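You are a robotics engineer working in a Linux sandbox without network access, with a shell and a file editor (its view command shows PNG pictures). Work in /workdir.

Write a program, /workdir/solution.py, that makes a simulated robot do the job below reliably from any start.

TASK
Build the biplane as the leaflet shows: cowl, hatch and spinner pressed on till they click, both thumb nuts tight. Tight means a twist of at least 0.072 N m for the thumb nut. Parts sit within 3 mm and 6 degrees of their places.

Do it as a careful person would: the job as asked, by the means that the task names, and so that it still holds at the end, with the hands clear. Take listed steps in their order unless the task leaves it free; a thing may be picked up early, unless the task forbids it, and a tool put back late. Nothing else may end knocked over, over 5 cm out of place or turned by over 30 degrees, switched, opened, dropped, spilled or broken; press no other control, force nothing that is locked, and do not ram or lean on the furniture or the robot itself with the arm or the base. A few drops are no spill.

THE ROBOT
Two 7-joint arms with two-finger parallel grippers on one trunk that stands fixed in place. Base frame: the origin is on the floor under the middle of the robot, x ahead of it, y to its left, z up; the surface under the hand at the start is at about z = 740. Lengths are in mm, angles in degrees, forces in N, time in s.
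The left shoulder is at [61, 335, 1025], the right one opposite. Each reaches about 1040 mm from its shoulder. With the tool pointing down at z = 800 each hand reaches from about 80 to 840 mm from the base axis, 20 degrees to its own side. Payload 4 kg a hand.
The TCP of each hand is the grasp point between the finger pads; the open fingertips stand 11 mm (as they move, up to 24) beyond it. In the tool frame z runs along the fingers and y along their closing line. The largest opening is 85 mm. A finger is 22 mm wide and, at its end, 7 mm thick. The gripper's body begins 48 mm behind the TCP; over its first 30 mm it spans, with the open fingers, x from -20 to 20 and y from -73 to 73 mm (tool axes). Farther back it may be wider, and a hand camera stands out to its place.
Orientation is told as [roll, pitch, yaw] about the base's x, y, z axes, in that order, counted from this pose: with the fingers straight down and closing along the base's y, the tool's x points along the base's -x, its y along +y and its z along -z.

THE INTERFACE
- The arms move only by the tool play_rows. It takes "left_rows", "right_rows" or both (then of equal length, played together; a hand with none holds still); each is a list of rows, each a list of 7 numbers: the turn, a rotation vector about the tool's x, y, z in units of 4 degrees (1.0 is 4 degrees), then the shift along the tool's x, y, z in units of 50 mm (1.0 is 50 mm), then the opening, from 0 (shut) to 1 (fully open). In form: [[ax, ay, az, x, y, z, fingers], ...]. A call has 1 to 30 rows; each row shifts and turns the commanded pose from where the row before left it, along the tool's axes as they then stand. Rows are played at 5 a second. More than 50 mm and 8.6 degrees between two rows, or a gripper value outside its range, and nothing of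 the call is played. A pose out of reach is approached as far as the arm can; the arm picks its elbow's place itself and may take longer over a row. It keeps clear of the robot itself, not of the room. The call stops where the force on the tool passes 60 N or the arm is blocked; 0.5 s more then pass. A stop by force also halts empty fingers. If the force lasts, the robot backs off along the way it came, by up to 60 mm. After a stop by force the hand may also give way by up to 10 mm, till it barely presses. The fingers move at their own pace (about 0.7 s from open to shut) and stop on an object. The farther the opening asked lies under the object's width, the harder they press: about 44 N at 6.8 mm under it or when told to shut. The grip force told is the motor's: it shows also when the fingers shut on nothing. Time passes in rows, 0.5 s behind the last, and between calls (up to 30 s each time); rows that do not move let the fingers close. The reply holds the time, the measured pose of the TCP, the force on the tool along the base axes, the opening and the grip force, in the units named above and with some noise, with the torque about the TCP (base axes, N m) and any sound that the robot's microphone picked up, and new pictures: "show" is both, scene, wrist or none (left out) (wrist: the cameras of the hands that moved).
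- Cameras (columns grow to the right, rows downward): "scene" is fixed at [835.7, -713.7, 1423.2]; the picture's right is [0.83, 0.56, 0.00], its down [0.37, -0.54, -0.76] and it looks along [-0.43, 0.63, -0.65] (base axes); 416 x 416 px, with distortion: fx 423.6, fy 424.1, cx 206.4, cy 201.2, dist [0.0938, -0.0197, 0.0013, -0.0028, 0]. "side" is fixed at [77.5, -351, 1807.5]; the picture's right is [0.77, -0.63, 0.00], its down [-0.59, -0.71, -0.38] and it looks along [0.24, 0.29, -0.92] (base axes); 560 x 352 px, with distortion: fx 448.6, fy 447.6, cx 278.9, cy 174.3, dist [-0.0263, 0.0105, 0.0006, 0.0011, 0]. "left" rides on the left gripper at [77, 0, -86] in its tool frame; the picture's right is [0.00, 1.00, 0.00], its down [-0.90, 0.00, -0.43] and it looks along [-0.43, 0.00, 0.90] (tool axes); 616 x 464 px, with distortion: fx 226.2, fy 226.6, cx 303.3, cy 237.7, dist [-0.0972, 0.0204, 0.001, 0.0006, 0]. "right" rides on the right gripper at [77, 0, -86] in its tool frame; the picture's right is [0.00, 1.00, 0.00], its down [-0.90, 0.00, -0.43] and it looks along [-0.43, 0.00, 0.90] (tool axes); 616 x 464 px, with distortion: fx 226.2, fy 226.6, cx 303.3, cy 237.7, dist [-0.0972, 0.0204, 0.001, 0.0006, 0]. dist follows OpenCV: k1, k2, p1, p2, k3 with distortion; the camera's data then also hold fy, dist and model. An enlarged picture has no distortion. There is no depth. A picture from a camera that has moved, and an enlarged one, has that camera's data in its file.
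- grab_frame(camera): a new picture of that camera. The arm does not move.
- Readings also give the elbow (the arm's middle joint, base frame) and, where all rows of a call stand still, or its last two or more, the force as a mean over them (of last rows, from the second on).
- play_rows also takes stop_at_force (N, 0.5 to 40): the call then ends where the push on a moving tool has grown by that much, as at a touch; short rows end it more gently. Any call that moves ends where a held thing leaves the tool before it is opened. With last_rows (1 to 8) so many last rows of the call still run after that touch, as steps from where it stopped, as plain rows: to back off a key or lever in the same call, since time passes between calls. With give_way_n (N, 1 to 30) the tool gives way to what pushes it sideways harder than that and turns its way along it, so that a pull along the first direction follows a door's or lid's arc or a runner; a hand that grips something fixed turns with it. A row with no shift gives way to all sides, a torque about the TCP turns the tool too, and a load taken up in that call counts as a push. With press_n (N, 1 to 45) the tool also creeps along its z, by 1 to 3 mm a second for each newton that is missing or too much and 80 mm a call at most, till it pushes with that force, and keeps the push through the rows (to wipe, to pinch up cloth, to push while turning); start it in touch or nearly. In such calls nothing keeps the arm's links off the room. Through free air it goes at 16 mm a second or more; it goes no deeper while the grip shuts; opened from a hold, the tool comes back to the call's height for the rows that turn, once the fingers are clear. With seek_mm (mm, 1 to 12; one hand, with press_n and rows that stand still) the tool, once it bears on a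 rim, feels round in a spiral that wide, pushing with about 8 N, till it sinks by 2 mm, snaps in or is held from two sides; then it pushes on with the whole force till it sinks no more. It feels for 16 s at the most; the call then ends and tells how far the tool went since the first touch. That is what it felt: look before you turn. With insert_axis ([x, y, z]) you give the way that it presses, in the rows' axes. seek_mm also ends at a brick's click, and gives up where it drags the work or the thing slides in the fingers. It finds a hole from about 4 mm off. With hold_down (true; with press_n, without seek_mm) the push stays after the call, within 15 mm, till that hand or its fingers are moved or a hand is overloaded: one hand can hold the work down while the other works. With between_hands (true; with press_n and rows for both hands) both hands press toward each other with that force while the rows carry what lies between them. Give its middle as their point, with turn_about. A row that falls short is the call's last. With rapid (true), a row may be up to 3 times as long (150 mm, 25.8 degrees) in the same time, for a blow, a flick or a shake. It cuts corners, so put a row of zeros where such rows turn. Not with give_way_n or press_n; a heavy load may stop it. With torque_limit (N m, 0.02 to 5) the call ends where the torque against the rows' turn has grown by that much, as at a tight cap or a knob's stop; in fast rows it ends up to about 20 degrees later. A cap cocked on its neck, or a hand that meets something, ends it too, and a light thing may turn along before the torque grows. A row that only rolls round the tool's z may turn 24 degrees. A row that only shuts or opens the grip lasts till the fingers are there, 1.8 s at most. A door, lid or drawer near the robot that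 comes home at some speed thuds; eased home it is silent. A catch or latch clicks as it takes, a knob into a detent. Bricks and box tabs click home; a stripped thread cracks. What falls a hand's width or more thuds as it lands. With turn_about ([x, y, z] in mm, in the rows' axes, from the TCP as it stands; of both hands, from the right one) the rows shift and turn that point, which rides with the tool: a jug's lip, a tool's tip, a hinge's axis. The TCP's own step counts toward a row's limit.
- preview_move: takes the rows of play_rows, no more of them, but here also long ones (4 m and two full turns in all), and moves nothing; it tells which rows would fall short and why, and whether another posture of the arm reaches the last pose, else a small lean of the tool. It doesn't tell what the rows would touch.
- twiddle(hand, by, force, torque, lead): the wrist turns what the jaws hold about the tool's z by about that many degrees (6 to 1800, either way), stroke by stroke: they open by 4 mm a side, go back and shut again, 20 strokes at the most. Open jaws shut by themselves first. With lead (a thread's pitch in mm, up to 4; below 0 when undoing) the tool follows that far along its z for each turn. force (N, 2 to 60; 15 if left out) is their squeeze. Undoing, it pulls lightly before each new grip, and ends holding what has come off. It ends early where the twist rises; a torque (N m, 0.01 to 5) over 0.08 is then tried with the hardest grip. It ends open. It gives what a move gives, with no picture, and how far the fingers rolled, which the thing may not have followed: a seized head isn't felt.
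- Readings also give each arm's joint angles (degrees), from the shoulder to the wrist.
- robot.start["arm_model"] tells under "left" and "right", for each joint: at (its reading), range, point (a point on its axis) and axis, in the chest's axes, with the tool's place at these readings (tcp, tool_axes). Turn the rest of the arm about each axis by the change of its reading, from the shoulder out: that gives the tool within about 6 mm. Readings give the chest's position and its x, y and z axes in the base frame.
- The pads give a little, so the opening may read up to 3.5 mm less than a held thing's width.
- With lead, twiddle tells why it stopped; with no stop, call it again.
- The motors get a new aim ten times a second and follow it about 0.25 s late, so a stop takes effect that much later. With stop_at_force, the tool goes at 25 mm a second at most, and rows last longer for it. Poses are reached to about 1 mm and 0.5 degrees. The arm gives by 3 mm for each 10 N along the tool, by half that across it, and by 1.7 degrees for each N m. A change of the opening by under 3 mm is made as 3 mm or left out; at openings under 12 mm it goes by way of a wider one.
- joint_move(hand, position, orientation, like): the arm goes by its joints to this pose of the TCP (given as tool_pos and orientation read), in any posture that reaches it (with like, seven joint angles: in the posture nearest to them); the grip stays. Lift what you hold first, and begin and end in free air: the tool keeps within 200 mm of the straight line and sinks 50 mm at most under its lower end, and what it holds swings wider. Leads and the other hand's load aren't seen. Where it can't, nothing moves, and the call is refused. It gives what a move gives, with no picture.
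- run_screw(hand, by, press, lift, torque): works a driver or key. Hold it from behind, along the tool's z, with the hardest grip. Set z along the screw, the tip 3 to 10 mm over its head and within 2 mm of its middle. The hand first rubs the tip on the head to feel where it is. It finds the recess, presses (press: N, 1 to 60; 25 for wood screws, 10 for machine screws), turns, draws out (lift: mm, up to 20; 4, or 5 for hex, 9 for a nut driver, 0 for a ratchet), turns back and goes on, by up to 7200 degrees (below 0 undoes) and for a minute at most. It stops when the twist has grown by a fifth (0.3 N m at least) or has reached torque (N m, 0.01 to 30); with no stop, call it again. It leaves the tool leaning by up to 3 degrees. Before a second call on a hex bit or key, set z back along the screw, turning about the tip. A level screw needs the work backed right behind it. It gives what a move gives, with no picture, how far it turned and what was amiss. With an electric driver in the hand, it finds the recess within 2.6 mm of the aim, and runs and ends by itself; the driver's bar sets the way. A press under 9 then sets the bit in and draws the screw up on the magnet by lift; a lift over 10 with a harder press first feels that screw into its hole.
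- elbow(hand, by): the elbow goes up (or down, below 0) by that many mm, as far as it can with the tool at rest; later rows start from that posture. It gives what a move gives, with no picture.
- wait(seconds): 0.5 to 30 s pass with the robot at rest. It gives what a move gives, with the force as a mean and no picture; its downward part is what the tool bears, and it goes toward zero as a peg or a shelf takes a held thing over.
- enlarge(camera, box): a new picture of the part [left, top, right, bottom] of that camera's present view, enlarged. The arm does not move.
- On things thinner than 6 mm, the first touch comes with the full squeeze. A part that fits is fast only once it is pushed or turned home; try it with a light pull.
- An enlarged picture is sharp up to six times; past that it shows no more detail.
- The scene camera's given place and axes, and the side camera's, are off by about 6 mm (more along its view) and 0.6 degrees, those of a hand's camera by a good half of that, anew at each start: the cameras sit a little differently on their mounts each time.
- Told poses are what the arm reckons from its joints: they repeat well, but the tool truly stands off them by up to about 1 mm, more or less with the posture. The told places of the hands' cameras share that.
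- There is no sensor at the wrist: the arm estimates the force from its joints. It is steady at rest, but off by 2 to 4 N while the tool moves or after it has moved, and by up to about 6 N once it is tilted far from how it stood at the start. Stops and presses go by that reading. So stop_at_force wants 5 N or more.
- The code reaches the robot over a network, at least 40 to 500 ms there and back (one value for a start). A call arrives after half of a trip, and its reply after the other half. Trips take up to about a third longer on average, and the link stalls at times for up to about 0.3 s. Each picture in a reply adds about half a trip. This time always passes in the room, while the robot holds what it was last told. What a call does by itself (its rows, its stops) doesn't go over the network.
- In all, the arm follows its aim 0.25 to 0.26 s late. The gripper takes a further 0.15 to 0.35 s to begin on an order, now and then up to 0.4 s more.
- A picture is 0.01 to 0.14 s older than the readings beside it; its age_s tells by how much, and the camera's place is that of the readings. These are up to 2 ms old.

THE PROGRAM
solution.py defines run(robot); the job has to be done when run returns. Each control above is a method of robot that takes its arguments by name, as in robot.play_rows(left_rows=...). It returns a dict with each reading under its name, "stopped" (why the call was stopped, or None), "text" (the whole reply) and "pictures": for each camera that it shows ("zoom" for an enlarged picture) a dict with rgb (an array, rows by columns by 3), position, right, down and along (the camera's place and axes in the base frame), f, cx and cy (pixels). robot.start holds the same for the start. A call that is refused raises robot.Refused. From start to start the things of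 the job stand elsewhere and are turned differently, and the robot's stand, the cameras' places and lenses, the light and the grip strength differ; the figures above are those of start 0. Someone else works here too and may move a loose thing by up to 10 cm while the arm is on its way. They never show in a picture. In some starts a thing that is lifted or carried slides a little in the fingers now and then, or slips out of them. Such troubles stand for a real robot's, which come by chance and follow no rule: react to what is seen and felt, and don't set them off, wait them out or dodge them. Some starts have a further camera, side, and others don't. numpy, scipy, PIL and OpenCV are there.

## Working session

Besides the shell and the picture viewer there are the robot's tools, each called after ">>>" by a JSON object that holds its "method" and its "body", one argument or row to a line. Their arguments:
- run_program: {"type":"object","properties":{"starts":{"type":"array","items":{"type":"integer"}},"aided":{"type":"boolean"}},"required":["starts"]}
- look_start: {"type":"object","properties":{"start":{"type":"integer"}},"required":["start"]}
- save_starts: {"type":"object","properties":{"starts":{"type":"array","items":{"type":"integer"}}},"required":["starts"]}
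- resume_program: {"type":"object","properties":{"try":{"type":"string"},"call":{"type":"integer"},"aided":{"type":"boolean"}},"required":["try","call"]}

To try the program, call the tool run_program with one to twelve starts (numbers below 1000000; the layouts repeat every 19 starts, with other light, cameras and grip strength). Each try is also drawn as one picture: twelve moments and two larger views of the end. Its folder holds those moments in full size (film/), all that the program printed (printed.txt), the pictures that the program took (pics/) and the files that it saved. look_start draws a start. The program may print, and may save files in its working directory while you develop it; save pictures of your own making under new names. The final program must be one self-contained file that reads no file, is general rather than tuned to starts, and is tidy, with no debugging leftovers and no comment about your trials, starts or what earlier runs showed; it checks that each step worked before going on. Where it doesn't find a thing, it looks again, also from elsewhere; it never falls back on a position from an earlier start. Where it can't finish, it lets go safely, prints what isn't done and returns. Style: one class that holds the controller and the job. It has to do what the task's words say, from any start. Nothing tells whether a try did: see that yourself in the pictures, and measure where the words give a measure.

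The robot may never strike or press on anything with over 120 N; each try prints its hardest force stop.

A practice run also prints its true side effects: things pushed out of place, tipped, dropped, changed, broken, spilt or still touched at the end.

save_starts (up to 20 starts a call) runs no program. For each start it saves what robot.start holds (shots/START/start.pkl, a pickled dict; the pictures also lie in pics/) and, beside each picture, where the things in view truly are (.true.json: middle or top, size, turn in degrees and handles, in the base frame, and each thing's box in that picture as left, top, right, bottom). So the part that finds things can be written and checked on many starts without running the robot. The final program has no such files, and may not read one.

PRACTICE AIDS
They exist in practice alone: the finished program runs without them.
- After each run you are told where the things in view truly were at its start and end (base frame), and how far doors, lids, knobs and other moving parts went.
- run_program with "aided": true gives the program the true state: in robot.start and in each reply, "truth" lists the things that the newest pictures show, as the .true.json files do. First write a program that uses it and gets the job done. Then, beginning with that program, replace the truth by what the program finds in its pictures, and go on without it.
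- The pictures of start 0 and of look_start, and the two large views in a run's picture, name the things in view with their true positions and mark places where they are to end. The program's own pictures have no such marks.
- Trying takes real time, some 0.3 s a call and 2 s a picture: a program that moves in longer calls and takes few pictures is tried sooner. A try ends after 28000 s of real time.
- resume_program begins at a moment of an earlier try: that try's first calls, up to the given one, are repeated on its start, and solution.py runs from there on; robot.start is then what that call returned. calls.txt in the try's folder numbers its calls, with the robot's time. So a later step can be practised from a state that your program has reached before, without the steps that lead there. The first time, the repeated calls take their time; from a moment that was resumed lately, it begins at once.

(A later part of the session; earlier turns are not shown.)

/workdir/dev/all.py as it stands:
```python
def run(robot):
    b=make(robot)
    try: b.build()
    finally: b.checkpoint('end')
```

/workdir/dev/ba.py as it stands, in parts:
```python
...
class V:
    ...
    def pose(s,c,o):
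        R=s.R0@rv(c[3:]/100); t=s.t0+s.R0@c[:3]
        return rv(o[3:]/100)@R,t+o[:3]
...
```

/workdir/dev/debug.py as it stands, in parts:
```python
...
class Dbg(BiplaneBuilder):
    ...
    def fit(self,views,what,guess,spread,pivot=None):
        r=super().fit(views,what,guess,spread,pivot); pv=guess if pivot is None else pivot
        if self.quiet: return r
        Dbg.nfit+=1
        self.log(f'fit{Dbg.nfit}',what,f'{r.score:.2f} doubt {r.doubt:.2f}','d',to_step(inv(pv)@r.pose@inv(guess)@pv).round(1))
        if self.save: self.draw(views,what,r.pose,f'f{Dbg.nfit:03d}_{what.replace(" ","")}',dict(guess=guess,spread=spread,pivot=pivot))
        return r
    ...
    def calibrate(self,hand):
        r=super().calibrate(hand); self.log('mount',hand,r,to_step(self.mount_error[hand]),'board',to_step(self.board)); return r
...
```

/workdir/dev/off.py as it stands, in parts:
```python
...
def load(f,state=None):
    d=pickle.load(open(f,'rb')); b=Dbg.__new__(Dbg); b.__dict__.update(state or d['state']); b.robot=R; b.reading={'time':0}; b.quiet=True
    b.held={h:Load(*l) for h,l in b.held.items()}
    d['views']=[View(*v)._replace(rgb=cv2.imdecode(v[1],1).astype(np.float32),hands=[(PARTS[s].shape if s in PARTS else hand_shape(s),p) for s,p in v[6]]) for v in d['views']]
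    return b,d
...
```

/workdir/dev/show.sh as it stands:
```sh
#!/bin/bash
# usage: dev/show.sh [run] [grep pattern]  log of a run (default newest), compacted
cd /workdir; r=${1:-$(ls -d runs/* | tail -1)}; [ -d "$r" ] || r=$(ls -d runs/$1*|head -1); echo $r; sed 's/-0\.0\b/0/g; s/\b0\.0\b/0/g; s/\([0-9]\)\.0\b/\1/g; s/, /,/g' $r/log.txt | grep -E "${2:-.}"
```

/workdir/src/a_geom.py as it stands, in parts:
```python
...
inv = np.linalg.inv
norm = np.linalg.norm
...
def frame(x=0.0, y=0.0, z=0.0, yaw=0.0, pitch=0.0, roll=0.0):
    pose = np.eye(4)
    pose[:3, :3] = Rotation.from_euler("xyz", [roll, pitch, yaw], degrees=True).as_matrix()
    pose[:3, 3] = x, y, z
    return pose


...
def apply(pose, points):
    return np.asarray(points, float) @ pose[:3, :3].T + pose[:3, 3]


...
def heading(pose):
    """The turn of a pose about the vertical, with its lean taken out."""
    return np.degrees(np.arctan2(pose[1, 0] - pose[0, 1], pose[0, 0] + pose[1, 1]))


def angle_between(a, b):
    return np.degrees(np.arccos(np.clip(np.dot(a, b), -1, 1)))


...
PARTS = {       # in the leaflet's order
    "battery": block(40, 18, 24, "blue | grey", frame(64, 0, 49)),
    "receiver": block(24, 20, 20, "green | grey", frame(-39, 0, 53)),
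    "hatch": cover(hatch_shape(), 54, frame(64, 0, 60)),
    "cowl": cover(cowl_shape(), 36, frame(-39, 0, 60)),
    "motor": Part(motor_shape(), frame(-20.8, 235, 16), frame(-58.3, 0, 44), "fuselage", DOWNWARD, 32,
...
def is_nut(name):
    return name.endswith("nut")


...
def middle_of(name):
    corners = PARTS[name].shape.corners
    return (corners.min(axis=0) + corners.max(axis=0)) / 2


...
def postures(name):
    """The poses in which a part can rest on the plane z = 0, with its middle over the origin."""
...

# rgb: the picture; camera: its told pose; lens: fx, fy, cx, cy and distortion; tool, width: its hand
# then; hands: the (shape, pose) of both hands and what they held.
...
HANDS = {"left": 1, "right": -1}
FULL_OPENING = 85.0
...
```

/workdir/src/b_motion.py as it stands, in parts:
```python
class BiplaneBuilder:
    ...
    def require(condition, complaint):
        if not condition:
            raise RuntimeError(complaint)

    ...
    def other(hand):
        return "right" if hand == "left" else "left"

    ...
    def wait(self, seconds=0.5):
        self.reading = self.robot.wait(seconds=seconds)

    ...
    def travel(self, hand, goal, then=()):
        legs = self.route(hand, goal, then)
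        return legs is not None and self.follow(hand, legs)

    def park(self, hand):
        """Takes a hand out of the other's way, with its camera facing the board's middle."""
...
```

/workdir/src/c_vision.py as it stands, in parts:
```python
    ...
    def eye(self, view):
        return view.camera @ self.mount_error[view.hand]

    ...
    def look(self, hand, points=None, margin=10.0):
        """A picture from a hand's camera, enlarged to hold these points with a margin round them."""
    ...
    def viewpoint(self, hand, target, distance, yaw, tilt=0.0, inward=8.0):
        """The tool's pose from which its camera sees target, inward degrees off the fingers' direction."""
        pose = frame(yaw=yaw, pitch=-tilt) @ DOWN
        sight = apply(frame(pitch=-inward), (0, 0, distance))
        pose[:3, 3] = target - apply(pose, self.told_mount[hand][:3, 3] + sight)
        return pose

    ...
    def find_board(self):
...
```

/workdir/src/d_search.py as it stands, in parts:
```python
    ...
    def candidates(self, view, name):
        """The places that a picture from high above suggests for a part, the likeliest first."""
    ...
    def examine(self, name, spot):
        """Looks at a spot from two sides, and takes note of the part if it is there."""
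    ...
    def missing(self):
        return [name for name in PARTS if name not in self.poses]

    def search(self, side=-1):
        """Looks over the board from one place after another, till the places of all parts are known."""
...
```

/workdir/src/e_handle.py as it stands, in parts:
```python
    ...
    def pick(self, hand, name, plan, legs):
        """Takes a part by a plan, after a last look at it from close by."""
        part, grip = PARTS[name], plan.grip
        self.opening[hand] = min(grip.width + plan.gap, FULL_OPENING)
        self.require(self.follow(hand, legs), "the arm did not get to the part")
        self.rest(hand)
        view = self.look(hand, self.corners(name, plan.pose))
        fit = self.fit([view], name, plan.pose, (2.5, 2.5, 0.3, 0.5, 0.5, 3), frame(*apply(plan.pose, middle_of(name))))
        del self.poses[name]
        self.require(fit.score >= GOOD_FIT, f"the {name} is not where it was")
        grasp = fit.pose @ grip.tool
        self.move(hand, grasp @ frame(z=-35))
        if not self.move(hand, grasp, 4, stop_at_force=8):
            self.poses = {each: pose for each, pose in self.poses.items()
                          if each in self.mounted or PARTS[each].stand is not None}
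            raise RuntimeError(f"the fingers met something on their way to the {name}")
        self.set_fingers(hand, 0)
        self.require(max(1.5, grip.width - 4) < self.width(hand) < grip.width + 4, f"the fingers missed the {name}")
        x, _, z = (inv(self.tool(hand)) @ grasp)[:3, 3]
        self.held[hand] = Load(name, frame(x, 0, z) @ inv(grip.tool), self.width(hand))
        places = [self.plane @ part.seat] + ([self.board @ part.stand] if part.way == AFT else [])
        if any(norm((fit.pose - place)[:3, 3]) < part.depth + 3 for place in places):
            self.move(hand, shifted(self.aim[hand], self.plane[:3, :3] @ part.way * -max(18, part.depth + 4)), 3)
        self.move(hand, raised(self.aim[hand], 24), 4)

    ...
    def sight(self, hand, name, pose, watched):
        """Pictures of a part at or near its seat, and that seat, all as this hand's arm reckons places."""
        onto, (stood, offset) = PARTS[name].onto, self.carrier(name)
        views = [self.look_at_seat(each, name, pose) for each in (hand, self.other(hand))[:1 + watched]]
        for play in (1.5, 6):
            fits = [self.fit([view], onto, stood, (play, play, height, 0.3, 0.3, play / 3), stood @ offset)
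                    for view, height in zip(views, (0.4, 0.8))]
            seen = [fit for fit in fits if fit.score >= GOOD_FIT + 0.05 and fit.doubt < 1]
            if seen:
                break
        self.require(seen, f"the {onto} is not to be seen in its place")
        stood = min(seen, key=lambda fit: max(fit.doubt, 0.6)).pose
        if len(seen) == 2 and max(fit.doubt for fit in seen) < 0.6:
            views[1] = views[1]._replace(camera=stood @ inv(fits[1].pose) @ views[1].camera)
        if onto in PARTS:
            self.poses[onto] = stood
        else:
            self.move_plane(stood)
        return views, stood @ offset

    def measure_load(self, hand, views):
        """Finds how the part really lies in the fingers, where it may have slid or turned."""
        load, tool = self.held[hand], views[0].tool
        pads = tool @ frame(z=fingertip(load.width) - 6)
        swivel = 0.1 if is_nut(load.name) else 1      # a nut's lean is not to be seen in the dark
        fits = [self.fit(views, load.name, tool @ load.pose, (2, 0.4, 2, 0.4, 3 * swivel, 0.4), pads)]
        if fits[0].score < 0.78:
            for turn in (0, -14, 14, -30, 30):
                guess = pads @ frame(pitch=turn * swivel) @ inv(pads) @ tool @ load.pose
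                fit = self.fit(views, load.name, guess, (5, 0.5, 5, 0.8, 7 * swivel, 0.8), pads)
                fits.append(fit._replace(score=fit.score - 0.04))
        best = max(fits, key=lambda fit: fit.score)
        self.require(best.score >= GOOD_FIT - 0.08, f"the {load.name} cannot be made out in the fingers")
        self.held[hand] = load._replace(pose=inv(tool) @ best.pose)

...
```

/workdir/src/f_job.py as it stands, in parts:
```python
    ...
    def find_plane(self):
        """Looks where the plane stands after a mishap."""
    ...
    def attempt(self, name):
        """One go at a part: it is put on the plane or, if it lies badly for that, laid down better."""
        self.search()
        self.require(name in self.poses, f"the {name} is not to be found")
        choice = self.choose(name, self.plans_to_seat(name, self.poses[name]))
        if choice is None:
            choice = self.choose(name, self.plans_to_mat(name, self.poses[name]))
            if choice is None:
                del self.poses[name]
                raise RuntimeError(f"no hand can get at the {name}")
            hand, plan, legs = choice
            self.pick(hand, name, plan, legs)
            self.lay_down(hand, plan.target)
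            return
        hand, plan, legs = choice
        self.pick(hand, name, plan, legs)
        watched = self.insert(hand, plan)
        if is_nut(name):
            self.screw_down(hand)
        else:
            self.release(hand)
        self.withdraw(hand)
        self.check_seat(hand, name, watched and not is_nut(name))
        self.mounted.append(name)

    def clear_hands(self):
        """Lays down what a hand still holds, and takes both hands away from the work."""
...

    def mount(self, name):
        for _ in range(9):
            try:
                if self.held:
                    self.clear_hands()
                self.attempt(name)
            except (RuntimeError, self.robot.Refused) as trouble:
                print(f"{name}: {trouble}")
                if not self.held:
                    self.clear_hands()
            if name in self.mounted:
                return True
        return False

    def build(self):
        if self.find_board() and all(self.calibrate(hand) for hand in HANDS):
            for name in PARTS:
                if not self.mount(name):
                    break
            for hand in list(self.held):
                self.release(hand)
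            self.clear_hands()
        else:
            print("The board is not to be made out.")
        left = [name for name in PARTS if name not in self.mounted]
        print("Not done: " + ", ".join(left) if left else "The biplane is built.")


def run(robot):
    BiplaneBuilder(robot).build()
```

```bash
cd /workdir; cat src/d_search.py; nproc; free -g
```

```text
    # ------------------------------------------------------------------- finding parts that lie loose

    def ground(self, point):
        """The height of the mat or the table under a point."""
        x, y, _ = apply(inv(self.board), point)
        return self.board[2, 3] + (0 if -151 < x < 205 and abs(y) < 410 else TABLE_Z)

    def nearer_hands(self, point):
        return sorted(HANDS, key=lambda hand: -HANDS[hand] * (point[1] - self.board[1, 3] / 2))

    def rays(self, view, pixels):
        """The directions of pixels in their camera's frame, one unit deep."""
        fx, fy, cx, cy, distortion = view.lens
        matrix = np.array([[fx, 0, cx], [0, fy, cy], [0, 0, 1]])
        flat = cv2.undistortPoints(np.array(pixels, float).reshape(-1, 1, 2), matrix, distortion)[:, 0]
        return np.c_[flat, np.ones(len(flat))]

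    def tints(self, view):
        """For each pixel the nearest of the TINTS, with the mat and the table as the measure of the light."""
        logs = np.log(cv2.GaussianBlur(view.rgb, (0, 0), 0.6) + 4)
        colours = logs[..., ::2] - logs[..., 1:2]
        columns, rows = np.mgrid[4:colours.shape[1]:12, 4:colours.shape[0]:12].reshape(2, -1)
        eye = inv(self.board) @ self.eye(view)
        rays = self.rays(view, np.c_[columns, rows]) @ eye[:3, :3].T
        x, y, _ = (eye[:3, 3] - rays * eye[2, 3] / rays[:, 2:]).T
        outside = np.maximum(np.abs(x - 27) - 178, np.abs(y) - 410)
        casts = colours[rows, columns] - np.where(outside[:, None] < 0, TINTS["mat"], TINTS["table"])
        bare = (outside < 25) & (self.silhouettes(view, self.scene() + view.hands, 2)[rows, columns] == 0)
        cast = np.median(casts[bare] if bare.any() else casts, axis=0)
        return np.array(list(TINTS))[norm(colours[:, :, None] - cast - list(TINTS.values()), axis=3).argmin(axis=2)]

    def blobs(self, view, name, per_mm):
        """The outlines of the patches that have a part's colours and are not accounted for, and a mask of
        what could not be told from that part."""
        own = PARTS[name].shape.tints.split("|")[0].split()
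        tints = self.tints(view)
        known = [thing for thing in self.scene() + view.hands
                 if thing[0] is not EASEL and set(own) & set(thing[0].tints.split())]
        known = self.silhouettes(view, known, 1.5)
        mask = np.isin(tints, own).astype(np.uint8) * (1 - known)
        for operation, size in ((cv2.MORPH_OPEN, max(3, int(2.2 * per_mm))), (cv2.MORPH_CLOSE, int(2 + per_mm))):
            mask = cv2.morphologyEx(mask, operation, cv2.getStructuringElement(cv2.MORPH_ELLIPSE, (size | 1,) * 2))
        outlines = cv2.findContours(mask, cv2.RETR_EXTERNAL, cv2.CHAIN_APPROX_NONE)[0]
        return [outline[:, 0] for outline in outlines], known

    def candidates(self, view, name):
        """The places that a picture from high above suggests for a part, the likeliest first."""
        eye, found = self.eye(view), []
        for outline in self.blobs(view, name, 0.6)[0]:
            rays = self.rays(view, outline) @ eye[:3, :3].T
            points = eye[:3, 3] + rays * (self.board[2, 3] + 8 - eye[2, 3]) / np.minimum(rays[:, 2:], -0.1)
            (x, y), radius = cv2.minEnclosingCircle(points[:, :2].astype(np.float32))
            spot = np.array([x, y, self.board[2, 3] + 8])
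            along, across, _ = apply(inv(self.board), spot)
            outside = max(abs(along - 27) - 178, abs(across) - 410, 0)
            size = 2 * radius / size_of(name)
            if 0.4 < size < 1.6 and outside < (120 if along > 0 else 45):
                found.append((abs(np.log(size)) + outside / 60, spot))
        return [spot for _, spot in sorted(found, key=lambda entry: entry[0])]

    def outline_planes(self, view, name, spot):
        """Planes through the camera that touch the part seen at a spot: outward normals and offsets."""
        eye = self.eye(view)
        per_mm = view.lens[0] / norm(spot - eye[:3, 3])
        outlines, unclear = self.blobs(view, name, per_mm)
        centre, size = self.project(view, spot), size_of(name) * per_mm
        outlines = [outline for outline in outlines if 0.3 * size < np.ptp(outline, axis=0).max() < 1.5 * size
                    and norm(outline.mean(axis=0) - centre) < size / 2 + 15 * per_mm]
        if not outlines:
            return np.zeros((0, 4))
        outline = max(outlines, key=lambda o: cv2.contourArea(o) ** 0.5 - norm(o.mean(axis=0) - centre) / 2)
        unclear |= self.silhouettes(view, view.hands, 1.5)
        unclear[[0, -1]] = unclear[:, [0, -1]] = 1
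        unclear = cv2.dilate(unclear, np.ones((7, 7), np.uint8))
        ways = ring((0, 0, 0), 1, count=20)[:, :2]
        extents = self.rays(view, outline)[:, :2] @ ways.T
        normals = np.c_[ways, -extents.max(axis=0)] @ eye[:3, :3].T
        normals /= norm(normals, axis=1)[:, None]
        columns, rows = outline[extents.argmax(axis=0)].T
        return np.c_[normals, normals @ eye[:3, 3]][unclear[rows, columns] == 0]

    def guesses(self, name, planes, turns, level, count):
        """The few poses, with one of these turns each, that best fill the outline planes."""
        planes = np.r_[planes, [(0, 0, -0.3, -0.3 * level)]]
        corners = PARTS[name].shape.corners
        corners = corners[ConvexHull(corners).vertices]
        slack = planes[:, 3] - (planes[:, :3] @ turns @ corners.T).max(axis=2)
        places = np.linalg.lstsq(planes[:, :3], slack.T, rcond=None)[0].T
        poses = []
        for i in np.argsort(np.abs(places @ planes[:, :3].T - slack).mean(axis=1))[:300]:
            pose = frame(*places[i])
            pose[:3, :3] = turns[i]
            if len(poses) < count and all(turn_between(name, pose, known) > 20 for known in poses):
                poses.append(pose)
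        return poses

    def recognise(self, views, name, spot):
        """The best fit of a part near a spot: at rest on the mat or the table, or else leaning."""
        planes = np.concatenate([self.outline_planes(view, name, spot) for view in views])
        if len(planes) < 8:
            return Fit(None)
        level, fits = self.ground(spot), []

        def judge(guess, spread):
            """The fit to all pictures, scored in each by itself: they may disagree by a millimetre."""
            middle = frame(*apply(guess, middle_of(name)))
            pose = self.fit(views, name, guess, spread, middle).pose
            apart = [self.fit([view], name, pose, (0.6, 0.6, 0.3, 0.3, 0.3, 0.6), middle) for view in views]
            return Fit(pose, np.mean([fit.score for fit in apart]), np.mean([fit.support for fit in apart]))

        for posture in postures(name):
            turns = np.array([(frame(yaw=yaw) @ posture)[:3, :3] for yaw in range(0, 360, 6)])
            for guess in self.guesses(name, planes, turns, level, 4):
                guess[2, 3] = self.ground(apply(guess, middle_of(name))) + posture[2, 3]
                fits.append(judge(guess, (2.5, 2.5, 0.5, 0.6, 0.6, 6)))
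        if max(fits, key=lambda fit: fit.support).score < 0.8:
            for guess in self.guesses(name, planes, Rotation.random(4000, 0).as_matrix(), level, 14):
                fit = judge(guess, (2, 2, 2, 7, 7, 7))
                fits.append(fit._replace(score=fit.score - 0.05, support=fit.support * 0.85))
        return max(fits, key=lambda fit: fit.support)

    def look_round(self, spot, size):
        """Pictures of a spot from one side after another."""
        used = []
        for hand, turn in product(self.nearer_hands(spot), (0, 90, 180, 45, 135, -45, 225, -90)):
            yaw = self.bearing(hand, frame(*spot)) + HANDS[hand] * (turn + 20)
            tool = self.viewpoint(hand, spot, max(305, 1.2 * size), yaw, 0, 26)
            blind = hidden(spot[None] + (0, 0, 4), self.planned_view(hand, tool).camera[:3, 3], self.scene()[:2])
            if (all(abs(wrap(yaw - each)) > 60 for each in used) and not blind[0]
                    and clearance(apply(tool, hand_points(FULL_OPENING)), self.scene()) >= 20):
                self.park(self.other(hand))
                self.opening[hand] = FULL_OPENING
                if self.travel(hand, tool):
                    self.wait()
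                    used.append(yaw)
                    yield self.look(hand, [spot], 0.4 * size + 16)

    def examine(self, name, spot):
        """Looks at a spot from two sides, and takes note of the part if it is there."""
        views = []
        for view in islice(self.look_round(spot, size_of(name)), 2):
            views.append(view)
            if not len(self.outline_planes(views[0], name, spot)):
                return False
        fit = self.recognise(views, name, spot) if views else Fit(None)
        if fit.score >= GOOD_FIT + 0.05:
            self.poses[name] = fit.pose
        return name in self.poses

    def missing(self):
        return [name for name in PARTS if name not in self.poses]

    def search(self, side=-1):
        """Looks over the board from one place after another, till the places of all parts are known."""
        tried = []
        for x, y, yaw in ((30, 210, 0), (20, 230, 180), (30, 60, 60), (30, 330, 270)):
            for sign in (side, -side):
                hand = "left" if sign > 0 else "right"
                tool = self.viewpoint(hand, apply(self.board, (x, sign * y, 0)), 400, sign * yaw, 0, 8)
                if not self.missing():
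                    return
                self.park(self.other(hand))
                self.opening[hand] = FULL_OPENING
                if not self.travel(hand, tool):
                    continue
                self.wait()
                view = self.look(hand)
                for name in self.missing():
                    for spot in self.candidates(view, name)[:3]:
                        if sum(name == each and norm(spot - place) < 15 for each, place in tried) < 2:
                            if self.examine(name, spot):
                                break
                            tried.append((name, spot))
2
               total        used        free      shared  buff/cache   available
Mem:               3           0           3           0           0           3
Swap:              0           0           0
```

```bash
cd /workdir; python3 - <<'E'
import re
def sub(f,a,b):
    s=open(f).read(); assert s.count(a)==1,(f,a,s.count(a)); open(f,'w').write(s.replace(a,b))
sub('src/a_geom.py','''def angle_between(a, b):''','''def levelled(pose):
    return frame(*pose[:3, 3], heading(pose))


def angle_between(a, b):''')
sub('src/a_geom.py','''# rgb: the picture;''','''def settled(name, pose):
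    """The pose of a part at rest with the small lean taken out that only the fit has given it."""
    for posture, turn in product(postures(name), PARTS[name].alike):
        up = pose[:3, :3] @ (posture @ turn)[2, :3]
        if angle_between(up, (0, 0, 1)) < 4:
            change, middle = np.eye(4), frame(*apply(pose, middle_of(name)))
            change[:3, :3] = Rotation.align_vectors([(0, 0, 1)], [up])[0].as_matrix()
            return middle @ change @ inv(middle) @ pose
    return pose


# rgb: the picture;''')
sub('src/d_search.py','''            self.poses[name] = fit.pose
''','''            self.poses[name] = settled(name, fit.pose)
''')
sub('src/e_handle.py','''(2.5, 2.5, 0.3, 0.5, 0.5, 3), frame''','''(2.5, 2.5, 0.3, 0.2, 0.2, 3), frame''')
sub('src/e_handle.py','''        swivel = 0.1 if is_nut(load.name) else 1      # a nut's lean is not to be seen in the dark
        fits = [self.fit(views, load.name, tool @ load.pose, (2, 0.4, 2, 0.4, 3 * swivel, 0.4), pads)]
''','''        swivel = 0.05 if is_nut(load.name) else 1      # a nut's lean is not to be seen in the dark
        scale = np.repeat((1, swivel), 3)
        fits = [self.fit(views, load.name, tool @ load.pose, scale * (2, 0.4, 2, 0.4, 3, 0.4), pads)]
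''')
sub('src/e_handle.py','''(5, 0.5, 5, 0.8, 7 * swivel, 0.8), pads)''','''scale * (5, 0.5, 5, 0.8, 7, 0.8), pads)''')
sub('src/e_handle.py','''        return views, stood @ offset
''','''        return views, levelled(stood @ offset) if is_nut(name) else stood @ offset
''')
sub('src/f_job.py','''        self.search()
        self.require(name in self.poses, f"the {name} is not to be found")
''','')
s=open('src/f_job.py').read()
a=s.index('    def mount(self'); b=s.index('def run(robot)')
s=s[:a]+'''    def mount(self, name):
        troubled = False
        for _ in range(10):
            try:
                if troubled:
                    self.clear_hands()
                    self.find_plane()
                troubled = False
                if not (self.search(name) or self.search(name)):
                    print(f"The {name} is not to be found.")
                    return False
                self.attempt(name)
            except (RuntimeError, self.robot.Refused) as trouble:
                print(f"{name}: {trouble}")
                troubled = True
            if name in self.mounted:
                return True
        return False

    def finish(self):
        for _ in range(3):
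            try:
                return self.clear_hands()
            except (RuntimeError, self.robot.Refused) as trouble:
                print(f"clearing the hands: {trouble}")

    def build(self):
        if self.find_board() and all(self.calibrate(hand) for hand in HANDS):
            for name in PARTS:
                if not self.mount(name):
                    break
            self.finish()
        else:
            print("The board is not to be made out.")
        left = [name for name in PARTS if name not in self.mounted]
        print("Not done: " + ", ".join(left) if left else "The biplane is built.")


'''+s[b:]
open('src/f_job.py','w').write(s)
s=open('src/d_search.py').read()
a=s.index('    def search(self')
s=s[:a]+'''    def search(self, wanted):
        """Unless a part's place is known: looks over the board, till those of all parts are."""
        if wanted in self.poses:
            return True
        tried = []
        lookouts = (30, 210, 0), (20, 230, 180), (30, 60, 60), (30, 330, 270)
        for (x, y, yaw), hand in product(lookouts, ("right", "left")):
            if not self.missing():
                break
            side = HANDS[hand]
            self.park(self.other(hand))
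            self.opening[hand] = FULL_OPENING
            if not self.travel(hand, self.viewpoint(hand, apply(self.board, (x, side * y, 0)), 400, side * yaw)):
                continue
            self.wait()
            view = self.look(hand)
            for name in self.missing():
                for spot in self.candidates(view, name)[:3]:
                    if sum(name == each and norm(spot - place) < 15 for each, place in tried) < 2:
                        if self.examine(name, spot):
                            break
                        tried.append((name, spot))
        return wanted in self.poses
'''
open('src/d_search.py','w').write(s)
E
./mk.sh dev/all.py
```

```text
(no output)
```

>>> {"method": "run_program", "body": {
  "starts": [101,102,106]
}}

```text
start 101: the program crashed; ended at 1788 s after 1090 calls; force stops 0; side effects: biplane wing left is still touched; picture: runs/029_start101/film.png
truly, at the start (base frame, mm): lower wing middle [643.0, 331.0, 768.0], turned -90.0 degrees; lower wing middle [563.0, -261.0, 768.0], turned -90.0 degrees; wing strut middle [576.0, 170.0, 799.0], turned -90.0 degrees; wing strut middle [576.0, -100.0, 799.0], turned -90.0 degrees; upper wing middle [643.0, -205.0, 768.0], turned -90.0 degrees; tailplane middle [564.0, 340.0, 766.0], turned -90.0 degrees; tail fin middle [646.0, 214.0, 781.0], turned -90.0 degrees; micro receiver middle [484.0, 351.0, 762.0], turned -180.0 degrees; two-cell battery middle [495.0, -244.0, 764.0], turned 165.0 degrees; nose motor middle [437.0, 270.0, 768.0], turned -90.0 degrees; small propeller middle [459.0, 370.0, 782.0], turned -90.0 degrees; thumb nut middle [531.0, -132.0, 758.0], turned 178.0 degrees; thumb nut middle [577.0, -146.0, 758.0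], turned 142.0 degrees; top cowl middle [338.0, -45.0, 761.0], turned 53.0 degrees; canopy hatch middle [366.0, -197.0, 766.0], turned -116.0 degrees; spinner cone middle [419.0, -305.0, 781.0], turned -90.0 degrees
truly, at the end (base frame, mm): lower wing middle [464.0, 147.0, 825.0], turned -97.0 degrees; lower wing middle [565.0, -261.0, 768.0], turned -90.0 degrees; wing strut middle [578.0, 170.0, 799.0], turned -90.0 degrees; wing strut middle [578.0, -100.0, 799.0], turned -90.0 degrees; upper wing middle [645.0, -205.0, 768.0], turned -90.0 degrees; tailplane middle [649.0, 3.0, 815.0], turned -98.0 degrees; tail fin middle [654.0, 1.0, 835.0], turned -98.0 degrees; micro receiver middle [449.0, 29.0, 818.0], turned 82.0 degrees; two-cell battery middle [551.0, 16.0, 815.0], turned 82.0 degrees; nose motor middle [409.0, 36.0, 799.0], turned -98.0 degrees; small propeller middle [397.0, 38.0, 799.0], turned -98.0 degrees; thumb nut middle [533.0, -132.0, 758.0], turned 178.0 degrees; thumb nut middle [579.0, -146.0, 758.0], turned 142.0 degrees; top cowl middle [449.0, 29.0, 824.0], turned -98.0 degrees; canopy hatch middle [551.0, 15.0, 827.0], turned 82.0 degrees; spinner cone middle [384.0, 40.0, 799.0], turned -97.0 degrees
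cowl: the cowl is not where it was
propeller: the propeller slipped out of the fingers
spinner: the spinner does not go home
left wing: the fuselage is not to be seen in its place
left wing: the fuselage is not to be seen in its place
left wing: the left wing is not where it was
left wing: the left wing slipped out of the fingers
Traceback (most recent call last):
  File "solution.py", line 1737, in attempt
    try: return super().attempt(name)
                ~~~~~~~~~~~~~~~^^^^^^
  File "solution.py", line 1583, in attempt
    watched = self.insert(hand, plan)
  File "solution.py", line 1432, in insert
    views, seat = self.sight(hand, name, self.tool(hand) @ self.held[hand].pose, watched)
                  ~~~~~~~~~~^^^^^^^^^^^^^^^^^^^^^^^^^^^^^^^^^^^^^^^^^^^^^^^^^^^^^^^^^^^^^
  File "solution.py", line 1357, in sight
    self.require(seen, f"the {onto} is not to be seen in its place")
    ~~~~~~~~~~~~^^^^^^^^^^^^^^^^^^^^^^^^^^^^^^^^^^^^^^^^^^^^^^^^^^^^
  File "solution.py", line 563, in require
    raise RuntimeError(complaint)
RuntimeError: the fuselage is not to be seen in its place

During handling of the above exception, another exception occurred:

Traceback (most recent call last):
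  File "solution.py", line 1768, in run
    try: b.build()
         ~~~~~~~^^
  File "solution.py", line 1638, in build
    if not self.mount(name):
           ~~~~~~~~~~^^^^^^
  File "solution.py", line 1745, in mount
    self.checkpoint('before '+name); self.log('==== MOUNT',name); r=super().mount(name)
                                                                    ~~~~~~~~~~~~~^^^^^^
  File "solution.py", line 1620, in mount
    self.attempt(name)
    ~~~~~~~~~~~~^^^^^^
  File "solution.py", line 1742, in attempt
    if self.ntrouble>self.maxtrouble: raise KeyError('too many troubles')
                                      ^^^^^^^^^^^^^^^^^^^^^^^^^^^^^^^^^^^
KeyError: 'too many troubles'

start 102: the program ran to its end; ended at 1149 s after 679 calls; force stops 0; side effects: none; picture: runs/029_start102/film.png
truly, at the start (base frame, mm): lower wing middle [593.0, 382.0, 768.0], turned -90.0 degrees; lower wing middle [513.0, -211.0, 768.0], turned -90.0 degrees; wing strut middle [526.0, 220.0, 799.0], turned -90.0 degrees; wing strut middle [526.0, -50.0, 799.0], turned -90.0 degrees; upper wing middle [593.0, -155.0, 768.0], turned -90.0 degrees; tailplane middle [514.0, 390.0, 766.0], turned -90.0 degrees; tail fin middle [595.0, 264.0, 781.0], turned -90.0 degrees; micro receiver middle [325.0, 185.0, 762.0], turned -71.0 degrees; two-cell battery middle [302.0, -80.0, 764.0], turned -29.0 degrees; nose motor middle [387.0, 320.0, 768.0], turned -90.0 degrees; small propeller middle [409.0, 420.0, 782.0], turned -90.0 degrees; thumb nut middle [299.0, -235.0, 758.0], turned -162.0 degrees; thumb nut middle [676.0, -175.0, 746.0], turned -81.0 degrees; top cowl middle [436.0, 500.0, 760.0], turned -30.0 degrees; canopy hatch middle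 [319.0, -184.0, 766.0], turned -97.0 degrees; spinner cone middle [369.0, -255.0, 781.0], turned -90.0 degrees
truly, at the end (base frame, mm): lower wing middle [593.0, 382.0, 768.0], turned -90.0 degrees; lower wing middle [513.0, -211.0, 768.0], turned -90.0 degrees; wing strut middle [526.0, 220.0, 799.0], turned -90.0 degrees; wing strut middle [526.0, -50.0, 799.0], turned -90.0 degrees; upper wing middle [593.0, -155.0, 768.0], turned -90.0 degrees; tailplane middle [514.0, 390.0, 766.0], turned -90.0 degrees; tail fin middle [595.0, 264.0, 781.0], turned -90.0 degrees; micro receiver middle [390.0, 85.0, 815.0], turned -90.0 degrees; two-cell battery middle [493.0, 86.0, 813.0], turned 90.0 degrees; nose motor middle [387.0, 320.0, 768.0], turned -90.0 degrees; small propeller middle [409.0, 420.0, 782.0], turned -90.0 degrees; thumb nut middle [299.0, -235.0, 758.0], turned -162.0 degrees; thumb nut middle [676.0, -175.0, 746.0], turned -81.0 degrees; top cowl middle [436.0, 500.0, 760.0], turned -30.0 degrees; canopy hatch middle [493.0, 85.0, 826.0], turned 90.0 degrees; spinner cone middle [369.0, -255.0, 781.0], turned -90.0 degrees
The cowl is not to be found.
Not done: cowl, motor, propeller, spinner, tailplane, fin, left wing, right wing, left strut, right strut, upper wing, left nut, right nut

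start 106: the program ran to its end; ended at 1400 s after 991 calls; force stops 0; side effects: none; picture: runs/029_start106/film.png
truly, at the start (base frame, mm): lower wing middle [543.0, 332.0, 768.0], turned -90.0 degrees; lower wing middle [463.0, -261.0, 768.0], turned -90.0 degrees; wing strut middle [476.0, 170.0, 799.0], turned -90.0 degrees; wing strut middle [476.0, -100.0, 799.0], turned -90.0 degrees; upper wing middle [543.0, -205.0, 768.0], turned -90.0 degrees; tailplane middle [464.0, 340.0, 766.0], turned -90.0 degrees; tail fin middle [545.0, 214.0, 781.0], turned -90.0 degrees; micro receiver middle [402.0, 363.0, 762.0], turned -84.0 degrees; two-cell battery middle [277.0, -244.0, 764.0], turned 69.0 degrees; nose motor middle [337.0, 270.0, 768.0], turned -90.0 degrees; small propeller middle [359.0, 370.0, 782.0], turned -90.0 degrees; thumb nut middle [200.0, -291.0, 746.0], turned 159.0 degrees; thumb nut middle [383.0, -107.0, 758.0], turned -26.0 degrees; top cowl middle [265.0, 174.0, 761.0], turned -17.0 degrees; canopy hatch middle [282.0, -177.0, 766.0], turned 115.0 degrees; spinner cone middle [319.0, -305.0, 781.0], turned -90.0 degrees
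truly, at the end (base frame, mm): lower wing middle [385.0, 114.0, 779.0], turned -90.0 degrees; lower wing middle [385.0, -39.0, 780.0], turned -90.0 degrees; wing strut middle [381.0, 146.0, 822.0], turned -89.0 degrees; wing strut middle [380.0, -72.0, 822.0], turned -90.0 degrees; upper wing middle [384.0, 38.0, 868.0], turned -90.0 degrees; tailplane middle [543.0, 38.0, 814.0], turned -90.0 degrees; tail fin middle [548.0, 38.0, 834.0], turned -90.0 degrees; micro receiver middle [341.0, 37.0, 815.0], turned -90.0 degrees; two-cell battery middle [443.0, 37.0, 813.0], turned -90.0 degrees; nose motor middle [300.0, 37.0, 796.0], turned -90.0 degrees; small propeller middle [288.0, 37.0, 795.0], turned -90.0 degrees; thumb nut middle [200.0, -291.0, 746.0], turned 159.0 degrees; thumb nut middle [383.0, -107.0, 758.0], turned -26.0 degrees; top cowl middle [341.0, 37.0, 821.0], turned 90.0 degrees; canopy hatch middle [444.0, 37.0, 826.0], turned 90.0 degrees; spinner cone middle [275.0, 37.0, 795.0], turned -90.0 degrees
left nut: no hand can get at the left nut
The left nut is not to be found.
Not done: left nut, right nut
```

```bash
cd /workdir; ls -d runs/* | tail -4
```

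```text
runs/028_start0
runs/029_start101
runs/029_start102
runs/029_start106
```

```bash
cd /workdir; dev/show.sh 029_start101 "!!|DONE|PLAN|real|heard|slid|left the" | cut -c1-220
```

```text
runs/029_start101
[78s c48] CHECKPOINT before battery call 48 real 24 cpu 3
[175s c108] PLAN battery right grip [0,0,15,0,0,0] gap 16 from [17.1,-279.3,-0.4,0,0,75.2] to [64,0,49,0,0,0] 1.0s
[230s c137] ==== DONE battery True rel seat [0.3,0.4,0.5,0.1,0.4,-0.3]
[230s c137] CHECKPOINT before receiver call 137 real 95 cpu 22
[230s c137] NO PLAN receiver 9.8s
[269s c142] PLAN receiver left grip [0,-10,3,0,0,90] gap 16 from [4,314.5,0.7,0,0,90.3] to [-100,340,0,0,0,0.1] 22.5s
[310s c166] PLAN receiver left grip [0,0,11,0,0,0] gap 16 from [-99.9,338.3,0.4,0,0,0.4] to [-39,0,53,0,0,0] 0.9s
[359s c195] ==== DONE receiver True rel seat [-0.4,0.3,0.6,-0.1,0.3,-0.2]
[359s c195] CHECKPOINT before hatch call 195 real 176 cpu 60
[365s c200] PLAN hatch right grip [0,0,2,0,0,0] gap 16 from [-112.4,-232.5,0.5,0,0,153.5] to [63.4,-1.6,60,0,0,0] 0.5s
   c227 play_rows {'heard': 'snap'}
[416s c233] ==== DONE hatch True rel seat [0,0,0.1,-0.1,-0.2,-0.1]
[416s c233] CHECKPOINT before cowl call 233 real 203 cpu 62
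[420s c237] PLAN cowl right grip [0,0,2,0,0,0] gap 16 from [-140.7,-80.4,0.2,0,0,142.9] to [-39,0.3,60,0,0,-0.1] 0.4s
[430s c241] !! TROUBLE cowl RuntimeError('the cowl is not where it was')
[480s c271] PLAN cowl right grip [0,0,2,0,0,0] gap 16 from [-78.1,-128.3,0.4,0,0,149.4] to [-39.8,-1.4,60,0,0,0] 0.4s
   c298 play_rows {'heard': 'snap'}
[534s c304] ==== DONE cowl True rel seat [0,0,0.4,-0.1,-0.2,0]
[534s c304] CHECKPOINT before motor call 304 real 251 cpu 68
[546s c309] PLAN motor left grip [-21,0,-6,0,0,0] gap 16 from [-20.8,235,16,0,0,0] to [-58.6,-0.1,44,0,0,0.3] 0.5s
[589s c337] ==== DONE motor True rel seat [-0.2,-0.3,0.1,0,0,-0.1]
[589s c337] CHECKPOINT before propeller call 337 real 272 cpu 70
[594s c341] PLAN propeller left grip [-4,0,-7,0,0,0] gap 16 from [-14.8,335,30,0,0,0] to [-87.8,-1.7,44,0,0,0.3] 0.5s
   c351 play_rows {'stopped': 'stopped in row 10 (left hand): the held thing left the tool','heard': 'thud'}
[614s c352] !! TROUBLE propeller RuntimeError('the propeller slipped out of the fingers')
[676s c384] NO PLAN propeller 0.8s
[676s c386] PLAN propeller left grip [-7,0,0,0,90,0] gap 16 from [-49.7,138.8,8.5,-119.9,-14.6,-119.9] to [-40,140,8,0.1,-90,0.1] 6.9s
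[732s c413] PLAN propeller left grip [-6,0,-10,0,-60,0] gap 16 from [-40.4,138.8,0.7,-127.3,0,127.3] to [-88.2,-1.8,44,0,0,0.3] 2.3s
[787s c441] ==== DONE propeller True rel seat [1,1.2,-0.3,0.4,0.6,-0.3]
[787s c441] CHECKPOINT before spinner call 441 real 355 cpu 88
[799s c447] PLAN spinner right grip [-12,0,-6,0,0,0] gap 16 from [-52.2,-340,30,0,-3.5,0] to [-96.2,-1.8,44,0,0,0.3] 0.4s
[868s c491] !! PATH right -1.6 2 hand of 3
[870s c492] !! PATH right -0.56 0 hand of 5
[910s c525] !! PATH right -3.2 0 hand of 3
[911s c526] !! PATH right -1.35 0 hand of 6
[954s c562] !! PATH right -2.67 0 hand of 3
[956s c563] !! PATH right -1.5 0 hand of 6
[996s c603] !! PATH right -3 0 hand of 3
[998s c604] !! PATH right -1.55 0 hand of 6
[1035s c640] !! PATH right -1.49 1 hand of 3
[1037s c641] !! PATH right -0.86 0 hand of 5
[1071s c673] !! PATH right -1.45 1 hand of 3
[1073s c674] !! PATH right -1.15 0 hand of 5
[1076s c676] !! TROUBLE spinner RuntimeError('the spinner does not go home')
[1139s c710] PLAN spinner right grip [-18,0,4,-180,0,0] gap 10 from [-85.6,-138.2,8.3,166.8,0.7,-4.1] to [-94.3,-2.3,44,180,0,0] 1.3s
[1197s c754] !! PATH right -0.69 0 hand of 3
   c788 play_rows {'heard': 'snap'}
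[1240s c794] ==== DONE spinner True rel seat [1.8,2.5,1.2,-179.9,0,-1.5]
[1240s c794] CHECKPOINT before tailplane call 794 real 678 cpu 102
[1251s c799] PLAN tailplane left grip [15,0,1,0,0,90] gap 16 from [70.5,305,12,0,0,0] to [149,-2.3,60,0,0,0] 1.3s
[1295s c826] ==== DONE tailplane True rel seat [0,0.3,0.6,0,0.2,0.2]
[1295s c826] CHECKPOINT before fin call 826 real 707 cpu 104
[1301s c830] PLAN fin left grip [5,0,18,0,0,0] gap 16 from [163.2,178.6,11,0,0,0] to [168,-2,66,0,0,-0.2] 0.5s
[1340s c857] ==== DONE fin True rel seat [0.3,0,-0.1,-0.1,-1.1,0]
[1340s c857] CHECKPOINT before left wing call 857 real 727 cpu 106
[1346s c861] PLAN left wing left grip [5,68,-4,0,0,-90] gap 16 from [158.7,239.3,12,0,0,0] to [1.8,17.6,25,0,0,-0.2] 0.9s
[1400s c893] !! TROUBLE left wing RuntimeError('the fuselage is not to be seen in its place')
[1477s c928] PLAN left wing right grip [5,68,0,0,0,-90] gap 16 from [-104.5,-257.4,0.6,0,0,-1.7] to [2.7,18.5,25,0,0,-0.2] 5.1s
[1526s c959] !! TROUBLE left wing RuntimeError('the fuselage is not to be seen in its place')
[1592s c991] PLAN left wing right grip [5,68,0,0,0,-90] gap 16 from [-102.6,-258.4,0.3,0,0,2.4] to [2.2,15.4,25,0,0,0.2] 5.1s
[1600s c994] !! TROUBLE left wing RuntimeError('the left wing is not where it was')
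[1651s c1024] PLAN left wing right grip [5,68,0,0,0,-90] gap 16 from [-82,-267.5,0.1,0,0,8] to [2.3,15.2,25,0,0,0.1] 5.1s
   c1033 play_rows {'stopped': 'stopped in row 16 (right hand): the held thing left the tool','heard': 'thud'}
[1676s c1034] !! TROUBLE left wing RuntimeError('the left wing slipped out of the fingers')
[1757s c1076] PLAN left wing left grip [5,68,0,0,0,-90] gap 16 from [-14.4,54.8,0.4,0,0,9] to [2.5,15.4,25,0,0,0.1] 5.0s
[1787s c1090] !! TROUBLE left wing RuntimeError('the fuselage is not to be seen in its place')
[1787s c1090] CHECKPOINT end call 1090 real 913 cpu 147
```

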